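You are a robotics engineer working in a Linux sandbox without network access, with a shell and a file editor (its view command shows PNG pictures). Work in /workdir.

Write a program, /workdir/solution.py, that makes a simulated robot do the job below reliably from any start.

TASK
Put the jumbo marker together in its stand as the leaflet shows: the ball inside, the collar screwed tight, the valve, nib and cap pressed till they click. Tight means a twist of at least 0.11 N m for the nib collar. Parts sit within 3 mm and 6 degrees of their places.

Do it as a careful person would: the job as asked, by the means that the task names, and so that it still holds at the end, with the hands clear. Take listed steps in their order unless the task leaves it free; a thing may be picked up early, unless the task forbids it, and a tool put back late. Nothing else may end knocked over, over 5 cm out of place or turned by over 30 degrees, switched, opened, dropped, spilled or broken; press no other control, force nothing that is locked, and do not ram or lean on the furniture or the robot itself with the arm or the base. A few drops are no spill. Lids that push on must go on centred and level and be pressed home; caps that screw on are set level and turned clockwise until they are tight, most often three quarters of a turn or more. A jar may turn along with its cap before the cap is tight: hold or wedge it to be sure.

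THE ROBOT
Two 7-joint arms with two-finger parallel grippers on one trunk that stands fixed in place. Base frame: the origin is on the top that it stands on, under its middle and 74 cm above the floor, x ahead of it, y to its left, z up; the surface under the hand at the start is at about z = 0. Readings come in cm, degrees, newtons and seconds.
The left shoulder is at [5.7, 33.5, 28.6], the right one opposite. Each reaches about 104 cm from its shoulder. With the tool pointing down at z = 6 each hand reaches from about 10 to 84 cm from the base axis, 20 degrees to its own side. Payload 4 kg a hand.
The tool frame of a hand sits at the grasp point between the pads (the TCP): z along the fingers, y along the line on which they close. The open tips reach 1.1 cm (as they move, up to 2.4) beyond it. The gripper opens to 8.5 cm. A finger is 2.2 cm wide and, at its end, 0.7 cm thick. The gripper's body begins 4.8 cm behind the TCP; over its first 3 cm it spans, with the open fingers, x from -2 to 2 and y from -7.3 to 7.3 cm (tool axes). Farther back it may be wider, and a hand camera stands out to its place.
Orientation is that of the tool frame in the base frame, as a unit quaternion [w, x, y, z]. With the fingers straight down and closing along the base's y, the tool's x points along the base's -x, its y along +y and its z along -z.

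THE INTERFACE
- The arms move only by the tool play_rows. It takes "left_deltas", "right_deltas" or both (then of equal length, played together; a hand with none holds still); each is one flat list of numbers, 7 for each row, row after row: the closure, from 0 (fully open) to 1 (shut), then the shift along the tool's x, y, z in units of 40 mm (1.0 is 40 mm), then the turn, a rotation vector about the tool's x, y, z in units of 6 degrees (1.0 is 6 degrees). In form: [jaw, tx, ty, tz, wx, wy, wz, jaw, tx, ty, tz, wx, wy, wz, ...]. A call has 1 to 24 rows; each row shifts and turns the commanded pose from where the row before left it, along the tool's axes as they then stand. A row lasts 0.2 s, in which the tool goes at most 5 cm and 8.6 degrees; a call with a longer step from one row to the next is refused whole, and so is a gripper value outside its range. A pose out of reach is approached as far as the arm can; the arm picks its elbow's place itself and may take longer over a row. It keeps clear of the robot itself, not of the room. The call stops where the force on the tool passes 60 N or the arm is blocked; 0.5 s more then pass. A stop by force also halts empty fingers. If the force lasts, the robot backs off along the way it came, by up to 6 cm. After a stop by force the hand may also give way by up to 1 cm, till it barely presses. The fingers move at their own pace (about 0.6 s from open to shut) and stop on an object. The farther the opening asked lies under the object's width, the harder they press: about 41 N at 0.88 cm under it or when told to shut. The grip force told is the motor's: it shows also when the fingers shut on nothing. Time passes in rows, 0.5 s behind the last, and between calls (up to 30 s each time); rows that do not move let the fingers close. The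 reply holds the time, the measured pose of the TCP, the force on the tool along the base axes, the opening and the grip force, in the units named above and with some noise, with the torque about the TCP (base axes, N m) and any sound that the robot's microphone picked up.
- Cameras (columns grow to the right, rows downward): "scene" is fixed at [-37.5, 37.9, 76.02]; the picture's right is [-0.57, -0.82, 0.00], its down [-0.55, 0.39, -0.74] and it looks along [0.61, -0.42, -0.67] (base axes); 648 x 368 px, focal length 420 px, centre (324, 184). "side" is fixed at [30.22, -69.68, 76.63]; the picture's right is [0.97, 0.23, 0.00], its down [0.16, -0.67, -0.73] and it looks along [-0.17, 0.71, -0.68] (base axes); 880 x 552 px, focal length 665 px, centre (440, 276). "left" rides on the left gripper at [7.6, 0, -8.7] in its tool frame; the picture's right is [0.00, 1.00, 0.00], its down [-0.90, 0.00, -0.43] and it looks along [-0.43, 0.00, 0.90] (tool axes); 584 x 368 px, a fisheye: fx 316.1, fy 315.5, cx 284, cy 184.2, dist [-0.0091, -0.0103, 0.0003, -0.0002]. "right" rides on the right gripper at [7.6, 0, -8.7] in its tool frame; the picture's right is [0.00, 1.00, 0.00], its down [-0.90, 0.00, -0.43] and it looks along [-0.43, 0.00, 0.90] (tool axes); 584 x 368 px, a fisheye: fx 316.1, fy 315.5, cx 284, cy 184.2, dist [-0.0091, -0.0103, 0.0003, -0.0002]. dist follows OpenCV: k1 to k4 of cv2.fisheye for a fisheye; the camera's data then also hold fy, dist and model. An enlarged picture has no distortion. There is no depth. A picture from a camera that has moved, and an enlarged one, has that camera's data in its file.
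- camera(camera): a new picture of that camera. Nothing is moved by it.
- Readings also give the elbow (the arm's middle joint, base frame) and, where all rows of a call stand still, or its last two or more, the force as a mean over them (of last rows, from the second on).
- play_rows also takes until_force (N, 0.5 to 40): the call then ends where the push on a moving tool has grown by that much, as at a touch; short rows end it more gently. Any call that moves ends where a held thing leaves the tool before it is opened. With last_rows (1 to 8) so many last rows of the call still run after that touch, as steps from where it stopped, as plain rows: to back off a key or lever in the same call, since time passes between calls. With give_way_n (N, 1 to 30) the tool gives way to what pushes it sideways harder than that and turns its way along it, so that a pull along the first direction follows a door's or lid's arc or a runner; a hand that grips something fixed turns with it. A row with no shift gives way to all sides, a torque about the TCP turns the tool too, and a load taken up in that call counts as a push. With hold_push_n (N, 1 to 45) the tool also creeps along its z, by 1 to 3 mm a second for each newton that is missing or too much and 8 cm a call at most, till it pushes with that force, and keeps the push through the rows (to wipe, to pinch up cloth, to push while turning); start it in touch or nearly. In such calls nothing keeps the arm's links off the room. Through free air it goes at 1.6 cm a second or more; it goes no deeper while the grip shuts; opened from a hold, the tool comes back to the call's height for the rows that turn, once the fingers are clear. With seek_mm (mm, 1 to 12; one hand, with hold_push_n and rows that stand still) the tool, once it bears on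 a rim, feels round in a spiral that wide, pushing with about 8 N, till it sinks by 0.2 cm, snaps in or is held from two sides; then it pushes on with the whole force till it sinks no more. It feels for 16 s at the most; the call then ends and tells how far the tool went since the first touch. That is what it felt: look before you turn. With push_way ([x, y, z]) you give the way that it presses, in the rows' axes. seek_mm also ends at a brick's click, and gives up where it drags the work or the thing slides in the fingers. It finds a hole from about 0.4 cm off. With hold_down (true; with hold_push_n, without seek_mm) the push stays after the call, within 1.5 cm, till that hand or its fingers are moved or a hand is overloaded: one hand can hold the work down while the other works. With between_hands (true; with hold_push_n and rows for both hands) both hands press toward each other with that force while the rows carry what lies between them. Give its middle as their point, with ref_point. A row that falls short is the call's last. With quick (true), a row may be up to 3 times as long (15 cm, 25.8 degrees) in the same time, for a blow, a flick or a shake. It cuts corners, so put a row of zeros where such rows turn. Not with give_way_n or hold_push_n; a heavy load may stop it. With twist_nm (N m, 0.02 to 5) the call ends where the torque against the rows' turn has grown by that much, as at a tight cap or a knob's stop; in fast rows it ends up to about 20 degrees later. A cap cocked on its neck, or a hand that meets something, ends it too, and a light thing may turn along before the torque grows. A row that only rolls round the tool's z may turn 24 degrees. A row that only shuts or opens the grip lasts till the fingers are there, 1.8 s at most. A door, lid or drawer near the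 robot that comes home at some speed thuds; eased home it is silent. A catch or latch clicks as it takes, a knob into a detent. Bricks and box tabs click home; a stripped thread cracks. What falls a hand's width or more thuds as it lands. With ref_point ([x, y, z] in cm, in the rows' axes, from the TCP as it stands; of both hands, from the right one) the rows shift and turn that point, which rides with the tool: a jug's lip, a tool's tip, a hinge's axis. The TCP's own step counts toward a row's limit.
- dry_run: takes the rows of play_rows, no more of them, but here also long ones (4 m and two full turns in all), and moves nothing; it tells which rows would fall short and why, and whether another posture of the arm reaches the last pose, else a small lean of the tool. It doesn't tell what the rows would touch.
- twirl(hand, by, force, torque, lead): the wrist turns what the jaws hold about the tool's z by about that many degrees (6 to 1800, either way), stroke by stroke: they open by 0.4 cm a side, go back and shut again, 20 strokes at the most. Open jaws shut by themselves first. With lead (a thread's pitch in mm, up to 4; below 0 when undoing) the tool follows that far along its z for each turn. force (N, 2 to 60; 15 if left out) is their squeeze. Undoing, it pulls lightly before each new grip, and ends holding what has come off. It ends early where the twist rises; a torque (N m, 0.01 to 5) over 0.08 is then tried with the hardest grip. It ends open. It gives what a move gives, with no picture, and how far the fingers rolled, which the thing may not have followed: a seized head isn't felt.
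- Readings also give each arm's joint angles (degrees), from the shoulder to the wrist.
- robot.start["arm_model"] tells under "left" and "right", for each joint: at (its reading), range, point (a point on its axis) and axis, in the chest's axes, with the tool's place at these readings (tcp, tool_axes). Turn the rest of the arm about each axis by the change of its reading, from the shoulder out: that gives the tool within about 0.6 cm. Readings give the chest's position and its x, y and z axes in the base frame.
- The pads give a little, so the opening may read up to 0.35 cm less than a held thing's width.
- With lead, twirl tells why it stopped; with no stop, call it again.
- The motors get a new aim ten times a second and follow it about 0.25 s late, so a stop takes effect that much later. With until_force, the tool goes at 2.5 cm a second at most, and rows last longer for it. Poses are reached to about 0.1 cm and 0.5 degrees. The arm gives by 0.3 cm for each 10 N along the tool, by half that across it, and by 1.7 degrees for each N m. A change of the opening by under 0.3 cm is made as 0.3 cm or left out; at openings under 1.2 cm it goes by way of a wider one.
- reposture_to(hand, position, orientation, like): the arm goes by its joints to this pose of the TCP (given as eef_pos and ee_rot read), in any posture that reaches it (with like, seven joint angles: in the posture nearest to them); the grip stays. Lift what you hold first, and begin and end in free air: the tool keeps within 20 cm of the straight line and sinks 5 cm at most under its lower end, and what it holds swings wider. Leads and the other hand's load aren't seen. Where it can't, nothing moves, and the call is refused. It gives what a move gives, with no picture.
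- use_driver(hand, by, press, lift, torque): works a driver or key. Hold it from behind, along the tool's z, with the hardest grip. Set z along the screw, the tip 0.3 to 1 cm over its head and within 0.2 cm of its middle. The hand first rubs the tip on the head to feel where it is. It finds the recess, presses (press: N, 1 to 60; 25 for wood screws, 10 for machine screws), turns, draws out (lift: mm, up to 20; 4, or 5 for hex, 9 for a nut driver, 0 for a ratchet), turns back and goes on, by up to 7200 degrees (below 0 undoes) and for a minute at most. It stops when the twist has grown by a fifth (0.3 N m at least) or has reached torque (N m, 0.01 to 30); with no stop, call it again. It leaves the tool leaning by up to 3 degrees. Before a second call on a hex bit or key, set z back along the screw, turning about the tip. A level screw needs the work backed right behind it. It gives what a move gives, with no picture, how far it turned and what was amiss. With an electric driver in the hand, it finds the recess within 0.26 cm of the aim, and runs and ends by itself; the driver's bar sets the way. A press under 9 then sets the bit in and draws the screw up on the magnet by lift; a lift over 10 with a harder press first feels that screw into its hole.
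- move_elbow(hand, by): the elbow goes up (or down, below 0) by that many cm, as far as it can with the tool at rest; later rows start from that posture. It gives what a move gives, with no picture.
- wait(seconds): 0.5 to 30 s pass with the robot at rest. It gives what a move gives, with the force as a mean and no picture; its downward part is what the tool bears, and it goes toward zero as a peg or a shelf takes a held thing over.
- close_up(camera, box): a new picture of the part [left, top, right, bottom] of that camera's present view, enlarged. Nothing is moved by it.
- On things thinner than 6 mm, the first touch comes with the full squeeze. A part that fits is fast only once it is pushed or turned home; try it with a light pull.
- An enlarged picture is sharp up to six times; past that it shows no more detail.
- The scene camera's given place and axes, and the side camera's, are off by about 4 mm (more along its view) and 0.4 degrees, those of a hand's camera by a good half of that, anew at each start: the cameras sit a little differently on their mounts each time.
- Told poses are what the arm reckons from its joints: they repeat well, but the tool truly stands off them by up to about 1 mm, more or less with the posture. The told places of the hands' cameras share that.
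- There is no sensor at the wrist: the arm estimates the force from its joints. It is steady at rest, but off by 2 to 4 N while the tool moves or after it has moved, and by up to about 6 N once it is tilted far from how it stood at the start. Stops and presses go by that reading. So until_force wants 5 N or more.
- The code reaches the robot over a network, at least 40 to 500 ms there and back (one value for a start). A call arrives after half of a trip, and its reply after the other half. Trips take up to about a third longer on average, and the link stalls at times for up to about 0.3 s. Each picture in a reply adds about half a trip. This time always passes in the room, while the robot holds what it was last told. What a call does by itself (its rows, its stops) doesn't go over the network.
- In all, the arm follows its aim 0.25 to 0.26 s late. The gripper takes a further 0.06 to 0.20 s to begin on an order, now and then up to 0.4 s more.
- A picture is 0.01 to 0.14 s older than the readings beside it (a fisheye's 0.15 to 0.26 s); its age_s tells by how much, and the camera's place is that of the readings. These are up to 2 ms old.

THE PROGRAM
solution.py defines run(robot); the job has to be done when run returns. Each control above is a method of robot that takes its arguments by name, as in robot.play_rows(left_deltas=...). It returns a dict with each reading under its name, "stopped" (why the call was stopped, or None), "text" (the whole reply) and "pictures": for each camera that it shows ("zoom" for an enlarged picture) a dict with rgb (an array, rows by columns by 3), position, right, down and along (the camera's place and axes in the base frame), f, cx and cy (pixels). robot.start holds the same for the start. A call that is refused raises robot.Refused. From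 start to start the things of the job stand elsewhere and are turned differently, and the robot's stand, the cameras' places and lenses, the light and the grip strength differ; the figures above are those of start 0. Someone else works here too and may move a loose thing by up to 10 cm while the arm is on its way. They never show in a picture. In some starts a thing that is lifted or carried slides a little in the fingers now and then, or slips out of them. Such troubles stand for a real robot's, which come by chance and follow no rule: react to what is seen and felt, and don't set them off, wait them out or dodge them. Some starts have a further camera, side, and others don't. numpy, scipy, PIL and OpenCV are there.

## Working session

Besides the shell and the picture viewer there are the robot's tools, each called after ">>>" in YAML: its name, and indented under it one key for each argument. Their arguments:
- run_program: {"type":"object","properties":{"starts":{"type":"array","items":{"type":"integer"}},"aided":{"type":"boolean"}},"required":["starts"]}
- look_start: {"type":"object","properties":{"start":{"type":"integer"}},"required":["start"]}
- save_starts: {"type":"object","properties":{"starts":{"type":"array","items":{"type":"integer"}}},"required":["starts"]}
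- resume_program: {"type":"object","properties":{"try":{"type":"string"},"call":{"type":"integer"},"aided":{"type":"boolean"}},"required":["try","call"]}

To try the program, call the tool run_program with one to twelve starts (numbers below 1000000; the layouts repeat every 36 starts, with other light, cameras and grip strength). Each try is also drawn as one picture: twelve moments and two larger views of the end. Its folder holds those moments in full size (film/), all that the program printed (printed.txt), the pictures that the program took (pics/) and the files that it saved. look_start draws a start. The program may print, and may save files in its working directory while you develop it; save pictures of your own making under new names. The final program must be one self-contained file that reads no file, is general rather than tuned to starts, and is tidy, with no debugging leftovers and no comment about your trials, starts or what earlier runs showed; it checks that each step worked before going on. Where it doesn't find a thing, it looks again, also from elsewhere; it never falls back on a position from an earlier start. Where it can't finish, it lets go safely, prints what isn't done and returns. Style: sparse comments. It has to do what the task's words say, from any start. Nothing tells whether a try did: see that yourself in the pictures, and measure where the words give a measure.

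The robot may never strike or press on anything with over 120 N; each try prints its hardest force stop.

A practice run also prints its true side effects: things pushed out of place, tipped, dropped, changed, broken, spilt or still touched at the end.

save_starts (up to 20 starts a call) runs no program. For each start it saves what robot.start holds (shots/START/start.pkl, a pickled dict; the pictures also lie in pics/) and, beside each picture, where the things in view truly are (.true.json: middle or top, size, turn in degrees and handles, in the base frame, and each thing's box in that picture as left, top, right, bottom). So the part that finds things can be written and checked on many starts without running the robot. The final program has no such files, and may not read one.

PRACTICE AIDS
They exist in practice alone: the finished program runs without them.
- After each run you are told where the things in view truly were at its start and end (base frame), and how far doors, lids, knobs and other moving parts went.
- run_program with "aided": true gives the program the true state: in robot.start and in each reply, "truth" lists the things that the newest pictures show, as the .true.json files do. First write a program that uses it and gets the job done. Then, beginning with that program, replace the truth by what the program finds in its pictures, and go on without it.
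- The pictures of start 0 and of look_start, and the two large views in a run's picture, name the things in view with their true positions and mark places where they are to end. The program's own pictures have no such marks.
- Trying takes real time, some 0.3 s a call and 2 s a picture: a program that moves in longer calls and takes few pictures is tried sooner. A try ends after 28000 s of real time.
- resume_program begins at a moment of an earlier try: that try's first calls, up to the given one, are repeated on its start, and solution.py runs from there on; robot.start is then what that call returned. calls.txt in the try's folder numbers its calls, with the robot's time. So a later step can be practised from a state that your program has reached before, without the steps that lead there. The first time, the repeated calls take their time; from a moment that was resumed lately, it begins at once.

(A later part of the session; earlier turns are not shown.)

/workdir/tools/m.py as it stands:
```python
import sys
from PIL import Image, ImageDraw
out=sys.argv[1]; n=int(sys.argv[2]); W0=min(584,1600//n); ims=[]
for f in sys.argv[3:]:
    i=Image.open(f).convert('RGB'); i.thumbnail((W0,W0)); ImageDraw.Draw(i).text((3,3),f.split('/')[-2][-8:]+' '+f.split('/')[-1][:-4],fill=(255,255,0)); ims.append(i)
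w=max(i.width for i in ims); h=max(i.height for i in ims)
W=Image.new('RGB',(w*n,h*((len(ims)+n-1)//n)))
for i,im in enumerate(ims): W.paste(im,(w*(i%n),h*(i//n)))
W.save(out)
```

>>> run_program:
  starts: [169,236,237,238,239,240,242,243,245,246,247,248]
  aided: true

```text
start 169: the program ran to its end; ended at 639 s after 318 calls; force stops 0; side effects: none; picture: runs/029_start169/film.png
truly, at the start (base frame, cm): mixing ball middle [27.5, 20.2, 2.9], turned -95.0 degrees; pump valve middle [19.5, 15.6, 2.1], turned 67.0 degrees; nib collar middle [13.2, -3.6, 2.5], turned -78.0 degrees; felt nib middle [11.4, 27.2, 0.6], turned -99.0 degrees; jumbo cap middle [23.1, 13.2, 2.6], turned 74.0 degrees; jumbo marker leaflet middle [49.6, 8.1, 13.3], turned -96.0 degrees; marker barrel middle [19.1, 5.8, 7.4], turned -95.0 degrees; marker parts board middle [23.1, 5.5, 0.6], turned -95.0 degrees; marker stand middle [19.1, 5.8, 3.2], turned -95.0 degrees; parts block middle [22.3, 20.6, 1.8], turned -95.0 degrees
truly, at the end (base frame, cm): mixing ball middle [18.9, 6.0, 2.8], turned -78.0 degrees; pump valve middle [19.0, 5.8, 12.5], turned -50.0 degrees; nib collar middle [19.0, 5.8, 13.8], turned -34.0 degrees; felt nib middle [11.4, 27.2, 0.6], turned -99.0 degrees; jumbo cap middle [23.1, 13.2, 2.6], turned 74.0 degrees; parts block middle [22.3, 20.6, 1.8], turned -95.0 degrees; daisy mug middle [43.9, -59.3, 3.7], turned -100.0 degrees
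Mishap: the fingers missed the nib.
Mishap: the fingers missed the nib.
Mishap: the nib is not where it was.
Mishap: the nib is not where it was.
Mishap: the nib is not where it was.
Mishap: the nib is not where it was.
Not done: nib, cap

start 236: the program ran to its end; ended at 577 s after 258 calls; force stops 0; side effects: none; picture: runs/029_start236/film.png
truly, at the start (base frame, cm): mixing ball middle [27.3, 12.0, 2.9], turned -97.0 degrees; pump valve middle [23.6, 5.8, 2.1], turned 54.0 degrees; nib collar middle [13.8, -22.0, 2.5], turned 53.0 degrees; felt nib middle [25.0, 25.7, 0.6], turned 48.0 degrees; jumbo cap middle [22.7, -15.0, 2.6], turned 143.0 degrees; jumbo marker leaflet middle [49.4, 2.2, 13.3], turned -101.0 degrees; parts block middle [22.1, 12.6, 1.8], turned -97.0 degrees; marker barrel middle [18.4, -2.1, 7.4], turned -97.0 degrees; marker parts board middle [22.4, -2.5, 0.6], turned -97.0 degrees; marker stand middle [18.4, -2.1, 3.2], turned -97.0 degrees
truly, at the end (base frame, cm): mixing ball middle [18.4, -2.2, 2.8], turned -85.0 degrees; pump valve middle [18.5, -2.0, 12.5], turned 60.0 degrees; nib collar middle [18.5, -2.0, 13.8], turned 93.0 degrees; felt nib middle [18.5, -2.0, 16.1], turned 174.0 degrees; jumbo cap middle [18.5, -2.0, 16.0], turned 64.0 degrees; gift box middle [43.5, -68.9, 36.6], turned -97.0 degrees; jumbo marker leaflet middle [49.4, 2.2, 13.3], turned -101.0 degrees; parts block middle [22.1, 12.6, 1.8], turned -97.0 degrees
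The marker is put together.

start 237: the program ran to its end; ended at 1033 s after 395 calls; force stops 0; side effects: none; picture: runs/029_start237/film.png
truly, at the start (base frame, cm): mixing ball middle [22.7, 15.4, 2.9], turned -93.0 degrees; pump valve middle [12.6, 23.4, 2.2], turned -124.0 degrees; nib collar middle [25.2, -22.3, 2.5], turned 16.0 degrees; felt nib middle [20.8, 4.0, 1.8], turned -104.0 degrees; jumbo cap middle [15.3, -14.4, 2.6], turned -132.0 degrees; jumbo marker leaflet middle [49.2, 5.0, 13.3], turned -96.0 degrees; marker barrel middle [14.6, 0.8, 7.4], turned -93.0 degrees; marker parts board middle [18.6, 0.6, 0.6], turned -93.0 degrees; marker stand middle [14.6, 0.8, 3.2], turned -93.0 degrees; window handle middle [65.4, 6.6, 68.7], turned to 0.0 degrees (shut 0.0, open 90.0)
truly, at the end (base frame, cm): pump valve middle [14.6, 0.8, 12.5], turned -99.0 degrees; nib collar middle [14.6, 0.8, 13.8], turned -13.0 degrees; felt nib middle [14.6, 0.8, 16.1], turned -35.0 degrees; jumbo cap middle [14.6, 0.8, 16.0], turned 35.0 degrees; gift box middle [43.5, -64.4, 36.6], turned -93.0 degrees; parts block middle [17.4, 15.7, 1.8], turned -93.0 degrees
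truly, parts that move: window handle turns from 0 (shut) to 90 (open) degrees: 0 at the start, 0 to 0 on the way, 0 at the end
Mishap: the valve does not go in.
The marker is put together.

start 238: the program ran to its end; ended at 594 s after 272 calls; force stops 0; side effects: none; picture: runs/029_start238/film.png
truly, at the start (base frame, cm): mixing ball middle [27.7, 21.8, 2.9], turned -91.0 degrees; pump valve middle [12.8, 20.5, 2.1], turned -134.0 degrees; nib collar middle [18.1, -13.4, 2.5], turned -141.0 degrees; felt nib middle [24.2, -2.7, 1.8], turned -69.0 degrees; jumbo cap middle [29.2, -16.4, 2.6], turned 140.0 degrees; jumbo marker leaflet middle [51.0, 2.7, 13.3], turned -94.0 degrees; marker barrel middle [20.2, 6.9, 7.4], turned -91.0 degrees; parts block middle [22.5, 21.9, 1.8], turned -91.0 degrees; marker parts board middle [24.2, 6.9, 0.6], turned -91.0 degrees; marker stand middle [20.2, 6.9, 3.2], turned -91.0 degrees
truly, at the end (base frame, cm): mixing ball middle [20.2, 6.8, 2.8], turned -100.0 degrees; pump valve middle [20.2, 7.0, 12.5], turned -41.0 degrees; nib collar middle [20.2, 7.0, 13.8], turned 34.0 degrees; felt nib middle [20.2, 7.0, 16.1], turned 36.0 degrees; jumbo cap middle [20.2, 7.0, 16.0], turned 63.0 degrees; gift box middle [51.6, -57.1, 36.6], turned -91.0 degrees; parts block middle [22.5, 21.9, 1.8], turned -91.0 degrees
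The marker is put together.

start 239: the program ran to its end; ended at 875 s after 358 calls; force stops 0; side effects: none; picture: runs/029_start239/film.png
truly, at the start (base frame, cm): mixing ball middle [20.8, 18.9, 2.9], turned -82.0 degrees; pump valve middle [15.2, 11.8, 2.2], turned -136.0 degrees; nib collar middle [14.7, -13.7, 2.5], turned -69.0 degrees; felt nib middle [11.2, 22.9, 1.8], turned 120.0 degrees; jumbo cap middle [15.3, -7.3, 2.6], turned -79.0 degrees; jumbo marker leaflet middle [48.2, 7.5, 13.3], turned -89.0 degrees; marker barrel middle [15.7, 3.0, 7.4], turned -82.0 degrees; marker parts board middle [19.7, 3.6, 0.6], turned -82.0 degrees
truly, at the end (base frame, cm): mixing ball middle [15.9, 3.1, 2.8], turned -103.0 degrees; pump valve middle [15.8, 3.0, 12.5], turned -79.0 degrees; nib collar middle [15.8, 3.0, 13.8], turned 43.0 degrees; felt nib middle [15.8, 3.0, 16.1], turned -89.0 degrees; jumbo cap middle [15.8, 3.0, 16.0], turned 75.0 degrees; gift box middle [56.6, -55.5, 36.6], turned -82.0 degrees
The marker is put together.

start 240: the program ran to its end; ended at 652 s after 311 calls; force stops 0; side effects: none; picture: runs/029_start240/film.png
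truly, at the start (base frame, cm): mixing ball middle [31.4, 16.8, 2.9], turned -100.0 degrees; pump valve middle [31.4, 28.7, 0.9], turned 74.0 degrees; nib collar middle [13.0, 17.6, 1.3], turned -128.0 degrees; felt nib middle [25.3, 21.8, 1.8], turned -103.0 degrees; jumbo cap middle [20.9, -17.1, 2.6], turned 91.0 degrees; jumbo marker leaflet middle [50.1, -9.6, 13.3], turned -101.0 degrees; marker barrel middle [21.6, 3.4, 7.4], turned -100.0 degrees; marker parts board middle [25.5, 2.6, 0.6], turned -100.0 degrees; marker stand middle [21.6, 3.4, 3.2], turned -100.0 degrees; parts block middle [26.2, 17.8, 1.8], turned -100.0 degrees
truly, at the end (base frame, cm): mixing ball middle [21.4, 3.2, 2.8], turned -135.0 degrees; pump valve middle [21.5, 3.3, 12.5], turned -132.0 degrees; nib collar middle [21.5, 3.3, 13.8], turned -43.0 degrees; felt nib middle [21.5, 3.3, 16.1], turned 48.0 degrees; jumbo cap middle [21.5, 3.3, 16.0], turned 47.0 degrees; gift box middle [42.2, -64.9, 36.6], turned -100.0 degrees; parts block middle [26.2, 17.7, 1.8], turned -100.0 degrees
The marker is put together.

start 242: the program ran to its end; ended at 652 s after 263 calls; force stops 0; side effects: none; picture: runs/029_start242/film.png
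truly, at the start (base frame, cm): mixing ball middle [20.6, 15.1, 2.9], turned -82.0 degrees; pump valve middle [21.9, -17.5, 2.1], turned -151.0 degrees; nib collar middle [24.2, -23.3, 2.5], turned -32.0 degrees; felt nib middle [23.3, 23.4, 1.8], turned 149.0 degrees; jumbo cap middle [19.8, -8.3, 2.6], turned 33.0 degrees; jumbo marker leaflet middle [47.0, 4.0, 13.3], turned -92.0 degrees; marker barrel middle [15.7, -0.8, 7.4], turned -82.0 degrees; marker parts board middle [19.6, -0.2, 0.6], turned -82.0 degrees; parts block middle [15.4, 14.3, 1.8], turned -82.0 degrees; marker stand middle [15.7, -0.8, 3.2], turned -82.0 degrees
truly, at the end (base frame, cm): mixing ball middle [15.5, -0.7, 2.8], turned -96.0 degrees; pump valve middle [15.6, -0.8, 12.5], turned 70.0 degrees; nib collar middle [15.6, -0.8, 13.8], turned 133.0 degrees; felt nib middle [15.6, -0.8, 16.1], turned -37.0 degrees; jumbo cap middle [15.6, -0.8, 16.0], turned 101.0 degrees; jumbo marker leaflet middle [47.0, 4.0, 13.3], turned -92.0 degrees; parts block middle [15.4, 14.3, 1.8], turned -82.0 degrees
The marker is put together.

start 243: the program ran to its end; ended at 707 s after 326 calls; force stops 0; side effects: none; picture: runs/029_start243/film.png
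truly, at the start (base frame, cm): mixing ball middle [23.1, 9.2, 2.9], turned -81.0 degrees; pump valve middle [16.3, -15.2, 2.1], turned 169.0 degrees; nib collar middle [30.7, -37.6, 1.3], turned -144.0 degrees; felt nib middle [21.6, -13.4, 1.8], turned 111.0 degrees; jumbo cap middle [22.1, -19.7, 2.6], turned 158.0 degrees; gift box middle [60.9, -64.1, 36.6], turned -81.0 degrees; jumbo marker leaflet middle [47.5, 4.3, 13.3], turned -85.0 degrees; marker barrel middle [18.5, -6.8, 7.4], turned -81.0 degrees; marker parts board middle [22.4, -6.2, 0.6], turned -81.0 degrees; marker stand middle [18.5, -6.8, 3.2], turned -81.0 degrees; parts block middle [18.0, 8.3, 1.8], turned -81.0 degrees; daisy mug middle [58.4, -63.9, 3.7], turned -86.0 degrees
truly, at the end (base frame, cm): mixing ball middle [18.4, -6.7, 2.8], turned -87.0 degrees; pump valve middle [18.5, -6.8, 12.5], turned 63.0 degrees; nib collar middle [18.5, -6.8, 13.8], turned 39.0 degrees; felt nib middle [18.5, -6.8, 16.1], turned 9.0 degrees; jumbo cap middle [18.5, -6.8, 16.0], turned 75.0 degrees; gift box middle [60.9, -64.1, 36.6], turned -81.0 degrees; jumbo marker leaflet middle [47.5, 4.3, 13.3], turned -85.0 degrees
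Mishap: the fingers missed the nib.
The marker is put together.

start 245: the program ran to its end; ended at 677 s after 273 calls; force stops 0; side effects: none; picture: runs/029_start245/film.png
truly, at the start (base frame, cm): mixing ball middle [33.1, 14.2, 2.9], turned -104.0 degrees; pump valve middle [27.5, 23.2, 2.1], turned 131.0 degrees; nib collar middle [19.6, -15.3, 2.5], turned 143.0 degrees; felt nib middle [21.4, 24.4, 1.8], turned -150.0 degrees; jumbo cap middle [31.1, 9.3, 2.6], turned 53.0 degrees; marker barrel middle [22.6, 1.3, 7.4], turned -104.0 degrees; jumbo marker leaflet middle [52.9, -9.4, 13.3], turned -101.0 degrees; marker stand middle [22.6, 1.3, 3.2], turned -104.0 degrees; marker parts board middle [26.5, 0.3, 0.6], turned -104.0 degrees; parts block middle [28.1, 15.4, 1.8], turned -104.0 degrees
truly, at the end (base frame, cm): mixing ball middle [22.8, 1.5, 2.8], turned -123.0 degrees; pump valve middle [22.8, 1.3, 12.5], turned -79.0 degrees; nib collar middle [22.8, 1.3, 13.8], turned 87.0 degrees; felt nib middle [22.8, 1.3, 16.1], turned -82.0 degrees; jumbo cap middle [22.8, 1.3, 16.0], turned 122.0 degrees; gift box middle [39.4, -68.1, 36.6], turned -104.0 degrees
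The marker is put together.

start 246: the program ran to its end; ended at 668 s after 285 calls; force stops 0; side effects: none; picture: runs/029_start246/film.png
truly, at the start (base frame, cm): mixing ball middle [30.8, 19.5, 2.9], turned -104.0 degrees; pump valve middle [5.9, -5.3, 1.0], turned 148.0 degrees; nib collar middle [18.1, -10.4, 2.5], turned 67.0 degrees; felt nib middle [24.3, -2.8, 1.8], turned 133.0 degrees; jumbo cap middle [14.7, -15.3, 2.6], turned -9.0 degrees; jumbo marker leaflet middle [54.2, 2.6, 13.3], turned -106.0 degrees; parts block middle [25.8, 20.8, 1.8], turned -104.0 degrees; marker barrel middle [20.1, 6.8, 7.4], turned -104.0 degrees; marker parts board middle [23.9, 5.8, 0.6], turned -104.0 degrees; marker stand middle [20.1, 6.8, 3.2], turned -104.0 degrees; gift box middle [35.6, -62.8, 36.6], turned -104.0 degrees
truly, at the end (base frame, cm): mixing ball middle [19.9, 7.0, 2.8], turned -108.0 degrees; pump valve middle [20.0, 6.9, 12.5], turned -153.0 degrees; nib collar middle [20.0, 6.9, 13.8], turned 31.0 degrees; felt nib middle [20.0, 6.9, 16.1], turned 60.0 degrees; jumbo cap middle [20.0, 6.9, 16.0], turned 36.0 degrees; gift box middle [35.6, -62.8, 36.6], turned -104.0 degrees; parts block middle [25.7, 20.9, 1.8], turned -105.0 degrees; daisy mug middle [33.4, -61.6, 3.7], turned -109.0 degrees
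The marker is put together.

start 247: the program ran to its end; ended at 752 s after 309 calls; force stops 0; side effects: none; picture: runs/029_start247/film.png
truly, at the start (base frame, cm): mixing ball middle [23.1, 2.5, 2.9], turned -80.0 degrees; pump valve middle [24.0, -6.6, 2.1], turned -25.0 degrees; nib collar middle [20.3, -34.9, 2.5], turned 95.0 degrees; felt nib middle [26.9, -21.9, 1.8], turned -103.0 degrees; jumbo cap middle [26.1, -35.1, 2.6], turned -133.0 degrees; jumbo marker leaflet middle [47.4, 3.4, 13.3], turned -85.0 degrees; gift box middle [61.5, -70.4, 36.6], turned -80.0 degrees; marker barrel middle [18.5, -13.5, 7.4], turned -80.0 degrees
truly, at the end (base frame, cm): mixing ball middle [18.5, -13.2, 2.8], turned -76.0 degrees; pump valve middle [18.5, -13.4, 12.5], turned -26.0 degrees; nib collar middle [18.5, -13.4, 13.8], turned -155.0 degrees; felt nib middle [18.5, -13.4, 16.1], turned 64.0 degrees; jumbo cap middle [18.5, -13.4, 16.0], turned 116.0 degrees; gift box middle [61.5, -70.4, 36.6], turned -80.0 degrees; jumbo marker leaflet middle [47.4, 3.4, 13.3], turned -85.0 degrees
Mishap: the left arm finds no way.
The marker is put together.

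start 248: the program ran to its end; ended at 662 s after 284 calls; force stops 0; side effects: none; picture: runs/029_start248/film.png
truly, at the start (base frame, cm): mixing ball middle [26.9, 19.2, 2.9], turned -89.0 degrees; pump valve middle [12.9, 31.5, 1.0], turned 92.0 degrees; nib collar middle [13.2, -9.5, 2.5], turned -79.0 degrees; felt nib middle [20.1, -4.2, 1.8], turned 149.0 degrees; jumbo cap middle [20.3, -17.2, 2.6], turned 78.0 degrees; jumbo marker leaflet middle [52.2, 2.4, 13.3], turned -90.0 degrees; marker barrel middle [19.9, 4.1, 7.4], turned -89.0 degrees; parts block middle [21.7, 19.1, 1.8], turned -89.0 degrees; marker stand middle [19.9, 4.1, 3.2], turned -89.0 degrees; marker parts board middle [23.9, 4.1, 0.6], turned -89.0 degrees
truly, at the end (base frame, cm): mixing ball middle [19.6, 3.8, 2.8], turned -93.0 degrees; pump valve middle [19.8, 4.0, 12.5], turned 46.0 degrees; nib collar middle [19.8, 4.0, 13.8], turned 61.0 degrees; felt nib middle [19.8, 4.0, 16.1], turned 59.0 degrees; jumbo cap middle [19.8, 4.0, 16.0], turned 63.0 degrees; gift box middle [53.3, -59.0, 36.6], turned -89.0 degrees; parts block middle [21.6, 19.1, 1.8], turned -89.0 degrees
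The marker is put together.
```

```bash
cd /workdir; echo 169; sed -n '/twirled/,$p' runs/029_start169/log.txt | grep -v -E '^  route|^survey|^room|^marker' | cut -c1-210 | head -62; echo 243; grep -B12 -A1 TROUBLE runs/029_start243/log.txt | cut -c1-210
```

```text
169
twirled 1059.0 the twist at the wrist rose to the torque asked for [18.96  5.76 12.75] [19.09  5.84 11.86] ('collar', [19.0, 5.8, 13.8], 'tilt', 0)
  #157 play r t 368.0 [19.38, 4.71, 9.66] F [3.6, 2.3, 3.6] gap 5.53 0.0  
  #158 play r t 369.2 [21.43, -0.85, 10.91] F [2.6, 0.7, 2.7] gap 5.53 0.1  
  #159 play l t 370.5 [18.9, 5.78, 22.15] F [0.5, -0.2, -0.6] gap 8.5 0.1  
travel left [18.43 23.38  9.67] [-0.46  0.16 -0.87] [  29.   27.    0.  132.   -6.   50. -157.] 1.8
travel left [14.34 19.82  9.69] [-0.43  0.5  -0.75] [ 38.  39. -19. 123.   7.  62. -96.] 3.09
inspect nib [11.43 27.15  0.6 ] [-0.15 -0.99 -0.  ] 0.92 0.63 ('nib', [11.4, 27.2, 0.6], 'tilt', 90)
options nib [('left', []), ('right', [])]
options nib [('left', []), ('right', [9.0, 9.1])]
  #165 play r t 383.2 [21.39, -0.81, 10.87] F [2.7, 1.2, 2.7] gap 5.11 0.0  
travel left [22.84 47.15 36.  ] [-0. -0. -1.] [-40. -13.   0. 108.   0.  85. -50.] -6.8
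travel right [13.97 26.75  6.56] [-0.49  0.08 -0.87] [ 68.  58.  -0.  66. -32.  67. -61.] 10.64
  #172 play r t 398.2 [13.95, 26.77, 6.56] F [1.8, 0.6, 2.3] gap 4.23 0.1  
grip nib right [11.75 27.1   2.66] axis in tool [0. 1. 0.] z [-0.49  0.08 -0.87] way [ 0.49 -0.08  0.87] 4.2 4.76
glance [-0.64  0.2   0.  ] 0.13 0.59
  #174 play r t 399.3 [12.57, 27.07, 5.29] F [1.5, 0.7, 2.6] gap 4.23 0.1  
  #175 play r t 404.1 [12.52, 27.1, 5.07] F [2.2, 1.3, 2.8] gap 4.23 0.1 {'until_force': 8} 
  #176 play r t 406.1 [14.69, 26.7, 8.96] F [-0.9, 2.0, 0.2] gap 4.23 0.1  
TROUBLE the fingers missed the nib
travel right [ 37.99 -32.99  36.  ] [-0. -0. -1.] [ -0.   1.   0.  96.  -0.  83. -90.] -7.29
travel left [15.93 20.17 31.77] [ 0.23 -0.02 -0.97] [ 78. -26.   0. 124.  13.  78. -75.] 1.39
  #182 play r t 419.5 [38.0, -32.98, 36.04] F [1.7, 1.6, 0.6] gap 8.5 0.1  
travel right [13.65 -7.74 31.77] [ 0.23 -0.02 -0.97] [ 32.  -8. -49. 111.   8.  74. -87.] 0.91
travel left [14.75 25.82  9.41] [-0.64  0.49 -0.59] [  50.   45.   17.  124.   -8.   67. -156.] 1.76
travel left [19.47 23.8   8.92] [-0.69  0.05 -0.72] [ 17.  40.   0. 122. -10.  62. -97.] 3.08
inspect nib [11.44 27.16  0.6 ] [-0.16 -0.99 -0.  ] 0.92 0.51 ('nib', [11.4, 27.2, 0.6], 'tilt', 90)
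options nib [('left', []), ('right', [])]
options nib [('left', []), ('right', [8.9, 9.1])]
  #198 play r t 439.6 [13.62, -7.72, 31.73] F [2.1, -0.4, 3.8] gap 4.17 0.1  
travel left [22.84 47.15 36.  ] [-0. -0. -1.] [-40. -13.   0. 108.   0.  85. -50.] -6.9
travel right [13.98 26.74  6.56] [-0.49  0.08 -0.87] [ 56.  61. -28.  65.  -6.  62. -77.] 10.06
grip nib right [11.76 27.1   2.66] axis in tool [-0.  1. -0.] z [-0.49  0.08 -0.87] way [ 0.49 -0.08  0.87] 4.2 4.76
glance [-0.66  0.14  0.  ] 1.35 0.62
  #204 play r t 449.6 [12.67, 26.98, 5.24] F [2.6, 1.5, 1.2] gap 4.17 0.0  
  #205 play r t 454.2 [12.46, 26.99, 4.94] F [-0.9, 1.5, 4.7] gap 4.17 0.1 {'until_force': 8} 
  #206 play r t 456.2 [14.65, 26.65, 8.82] F [1.6, -0.1, -1.6] gap 4.17 0.1  
TROUBLE the fingers missed the nib
travel right [ 37.99 -32.99  36.  ] [-0. -0. -1.] [ -0.   1.   0.  96.  -0.  83. -90.] -7.34
travel left [15.82 20.06 31.77] [ 0.23 -0.02 -0.97] [ 78. -26.   0. 124.  13.  78. -75.] 1.41
  #212 play r t 470.8 [37.99, -32.92, 35.97] F [2.1, 1.9, 2.2] gap 8.5 0.0  
travel right [13.53 -7.85 31.77] [ 0.23 -0.02 -0.97] [ 33.  -8. -48. 111.   8.  74. -87.] 0.92
travel left [14.73 25.85  9.41] [-0.64  0.49 -0.59] [  50.   45.   17.  124.   -8.   67. -156.] 1.76
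travel left [19.46 23.82  8.92] [-0.69  0.05 -0.72] [ 17.  40.   0. 122. -10.  62. -97.] 3.07
inspect nib [11.47 27.16  0.6 ] [-0.15 -0.99 -0.  ] 0.92 0.48 ('nib', [11.4, 27.2, 0.6], 'tilt', 90)
options nib [('left', []), ('right', [])]
options nib [('left', []), ('right', [8.8, 8.9])]
  #228 play r t 491.8 [13.52, -7.87, 31.76] F [1.7, 0.6, 2.1] gap 4.2 0.1  
travel left [22.84 47.15 36.  ] [-0. -0. -1.] [-40. -13.   0. 108.   0.  85. -50.] -6.9
travel right [14.   26.76  6.56] [-0.49  0.08 -0.87] [ 56.  62. -28.  65.  -6.  62. -77.] 10.0
grip nib right [11.79 27.11  2.66] axis in tool [ 0.  1. -0.] z [-0.49  0.08 -0.87] way [ 0.49 -0.08  0.87] 4.2 4.76
glance [-0.71  0.18  0.  ] 0.32 0.54
TROUBLE the nib is not where it was
travel right [ 37.99 -32.99  36.  ] [-0. -0. -1.] [ -0.   1.   0.  96.  -0.  83. -90.] -7.33
travel left [15.82 20.06 31.77] [ 0.23 -0.02 -0.97] [ 78. -26.   0. 124.  13.  78. -75.] 1.4
  #239 play r t 514.8 [37.98, -32.95, 36.03] F [-0.6, -0.3, 0.4] gap 8.5 0.0  
travel right [13.53 -7.85 31.77] [ 0.23 -0.02 -0.97] [ 33.  -8. -48. 111.   8.  74. -87.] 0.92
travel left [14.75 25.84  9.41] [-0.64  0.49 -0.59] [  50.   45.   17.  124.   -8.   67. -156.] 1.77
travel left [19.47 23.82  8.92] [-0.69  0.05 -0.72] [ 17.  40.   0. 122. -10.  62. -97.] 3.07
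inspect nib [11.47 27.13  0.6 ] [-0.15 -0.99 -0.  ] 0.92 0.48 ('nib', [11.4, 27.2, 0.6], 'tilt', 90)
options nib [('left', []), ('right', [])]
options nib [('left', []), ('right', [8.2, 8.4])]
  #255 play r t 535.4 [13.56, -7.87, 31.76] F [2.1, -0.3, 2.4] gap 4.65 0.0  
243
inspect nib [30.75 -8.75  1.81] [0.   1.   0.01] 0.95 0.83 ('nib', [30.8, -8.8, 1.8], 'tilt', 90)
options nib [('left', [4.6, 5.5]), ('right', [2.9, 3.3])]
  #195 play r t 458.4 [34.31, -14.11, 12.05] F [0.8, 0.2, -0.1] gap 2.6 0.1  
  route right 1 0
travel right [30.75 -7.79  8.26] [ 0.    0.01 -1.  ] [ 45.  27.  -0. 122.  -0.  31.  45.] 3.61
grip nib right [30.75 -7.79  3.76] axis in tool [ 1. -0.  0.] z [ 0.    0.01 -1.  ] way [0. 0. 1.] 2.59 1.24
glance [ 0.15  0.68 -0.  ] 0.26 0.56
  #199 play r t 462.8 [30.89, -7.06, 6.75] F [0.2, 1.0, -0.9] gap 2.6 0.0  
  #200 play r t 467.6 [30.92, -7.07, 3.84] F [1.2, 0.5, 0.6] gap 2.6 0.0 {'until_force': 8} 
  #201 play r t 468.7 [30.92, -7.08, 3.83] F [1.2, 0.6, 0.3] gap 0.0 30.9  
  #202 play r t 469.9 [30.91, -7.07, 3.83] F [0.9, 0.5, 0.3] gap 2.6 0.0  
  #203 play r t 471.9 [30.91, -7.09, 8.31] F [0.1, 1.0, -1.2] gap 2.6 0.1  
TROUBLE the fingers missed the nib
  #204 play l t 473.2 [27.95, 33.0, 35.98] F [0.5, -1.2, 0.6] gap 8.51 0.0  
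```

```bash
cd /workdir && f(){ grep -v -E '^  #|^travel|^  route' runs/029_start$1/log.txt | cut -c1-200; }; echo 237; f 237 | sed -n '/^inside/,/pressed valve/p' | grep -v -E 'crown|^survey'; echo 247; grep -B32 -A3 TROUBLE runs/029_start247/log.txt | cut -c1-180 | uniq -c
```

```text
237
inside [-0.1  0.2  0. ] 0.87 ('ball', [14.6, 1.0, 2.8], 'tilt', 5)
inspect valve [12.59 23.35  2.15] [-0.79  0.6   0.12] 0.97 1.0 ('valve', [12.6, 23.4, 2.2], 'tilt', 83)
options valve [('left', []), ('right', [7.0, 7.1])]
grip valve right [10.98 24.06  4.26] axis in tool [-1. -0. -0.] z [ 0.03  0.24 -0.97] way [0. 0. 1.] 2.59 3.15
glance [0.01 0.01 0.  ] 0.05 0.98
sight [-0.06 -0.04 -0.07] 0.34 0.93 centre [14.57  0.82  0.  ] ('barrel', [14.6, 0.8, 7.4], 'tilt', 0) ('valve', [14.6, 0.8, 16.5], 'tilt', 0)
lined up [ 0.58 -0.26  0.9 ] 0.46 0.94
sight [0.04 0.   0.02] 0.56 1.02 centre [14.61  0.82  0.  ] ('barrel', [14.6, 0.8, 7.4], 'tilt', 0) ('valve', [14.6, 0.9, 16.5], 'tilt', 1)
lined up [ 0.55 -0.27  0.88] 0.35 0.93
sight [-0.03 -0.02 -0.02] 0.23 1.01 centre [14.62  0.81  0.  ] ('barrel', [14.6, 0.8, 7.4], 'tilt', 0) ('valve', [14.6, 0.8, 16.5], 'tilt', 0)
lined up [ 0.56 -0.26  0.88] 0.32 0.93
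sight [0.03 0.   0.  ] 0.05 1.0 centre [14.61  0.81  0.  ] ('barrel', [14.6, 0.8, 7.4], 'tilt', 0) ('valve', [14.6, 0.8, 16.5], 'tilt', 1)
lined up [ 0.56 -0.26  0.89] 0.47 0.9
TROUBLE the valve does not go in
room [14.53  0.77 -3.05] 0.77 [39.71  6.   -5.33] 0.57
marker [14.46  0.81  1.2 ] 0.51 [14.56  0.83  6.54] 0.73 ('barrel', [14.6, 0.8, 7.4], 'tilt', 0)
sight [ 0.01 -0.01  0.01] 0.1 1.03 centre [14.61  0.8   0.  ] ('barrel', [14.6, 0.8, 7.4], 'tilt', 0) ('valve', [14.6, 0.9, 16.5], 'tilt', 1)
sight [-0.    0.03  0.  ] 0.04 1.02 centre [14.6   0.81  0.  ] ('barrel', [14.6, 0.8, 7.4], 'tilt', 0) ('valve', [14.6, 0.8, 16.5], 'tilt', 1)
lined up [ 0.56 -0.27  0.89] 0.8 0.93
sight [ 0.06  0.01 -0.02] 0.26 1.03 centre [14.65  0.84  0.  ] ('barrel', [14.6, 0.8, 7.4], 'tilt', 0) ('valve', [14.6, 0.8, 16.5], 'tilt', 1)
lined up [ 0.01 -0.01  0.01] 0.48 0.95
lowered valve 10.91 10.93 ('valve', [14.6, 0.9, 12.6], 'tilt', 1)
witness [ 0.02 -0.46 -0.32] 0.22 0.96
pressed valve 23.7 14.15 14.2 heard: snap ('valve', [14.6, 0.8, 12.5], 'tilt', 0)
247
      1   #89 play r t 148.2 [18.77, -13.31, 16.63] F [0.0, 0.0, 24.0] gap 0.0 24.1  
      1   #90 play r t 149.5 [18.73, -13.39, 16.53] F [-0.8, 0.5, 25.9] gap 0.0 24.4  ['heard: snap']
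      1 pressed valve 26.2 14.13 14.2 heard: snap ('valve', [18.6, -13.4, 12.5], 'tilt', 0)
      1   #91 play r t 150.8 [18.71, -13.54, 19.71] F [-0.9, 0.4, -0.1] gap 0.0 27.2  
      1   #92 play r t 152.3 [18.71, -13.52, 19.69] F [-1.0, 0.3, 0.0] gap 8.51 0.1  
      1   route right 2 0
      1 travel right [ 20.25 -32.35  11.58] [-0.54 -0.25 -0.8 ] [ -2.  31. -23. 128.  16.  61. 141.] 1.94
      1   route right 1 0
      1 travel right [ 19.33 -38.26  11.46] [-0.3   0.64 -0.7 ] [-89.  56. -63. 125.  21.  66. 146.] 2.07
      1 inspect collar [ 20.27 -35.     2.52] [-0.98  0.12 -0.15] 0.86 0.84 ('collar', [20.3, -34.9, 2.5], 'tilt', 99)
      1 options collar [('left', [9.4, 9.5]), ('right', [])]
      1   #103 play l t 173.0 [27.97, 33.01, 36.03] F [0.4, 0.1, -1.5] gap 3.53 0.0  
      1   route right 1 0
      1 travel right [ 30.49 -53.56  36.  ] [-0. -0. -1.] [-109.   23.  -96.   94.   23.   89.  101.] -6.15
      1   route left 1 0
      1 travel left [ 19.26 -34.48   8.74] [-0.05 -0.2  -0.98] [ 76.  55.  -0.  60.  -6.  54. -64.] 13.12
      1 grip collar left [ 19.26 -34.48   4.24] axis in tool [-0.98 -0.    0.17] z [-0.05 -0.2  -0.98] way [0. 0. 1.] 3.56 1.64
      1 glance [0.14 0.09 0.  ] 0.55 0.74
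      1   #108 play l t 187.5 [19.4, -34.35, 7.33] F [-0.4, -0.5, 2.1] gap 3.53 0.0  
      1   #109 play l t 192.1 [19.35, -34.36, 4.14] F [-0.6, 0.3, 0.9] gap 3.53 0.0 {'until_force': 8} 
      1   #110 play l t 193.4 [19.35, -34.36, 4.15] F [-0.3, 0.3, 1.2] gap 2.16 33.4  
      1   #111 play l t 195.5 [19.36, -34.39, 8.71] F [-0.7, -1.0, -0.4] gap 2.16 33.6  
      1   route right 1 0
      1 travel right [ 30.49 -53.56  36.  ] [-0. -0. -1.] [-101.   38. -109.   94.   36.   98.   84.] -4.06
      3   route left None 0
      1   route right 1 0
      1 travel right [ 30.49 -53.56  36.  ] [-0. -0. -1.] [-101.   38. -109.   94.   36.   98.   84.] -4.28
      3   route left None 0
      1 TROUBLE the left arm finds no way
      1   route left 2 0
      1 travel left [27.98 33.01 36.  ] [-0. -0. -1.] [ -0. -13.   0. 108.   0.  85. -90.] -6.82
      1   route right 1 0
```

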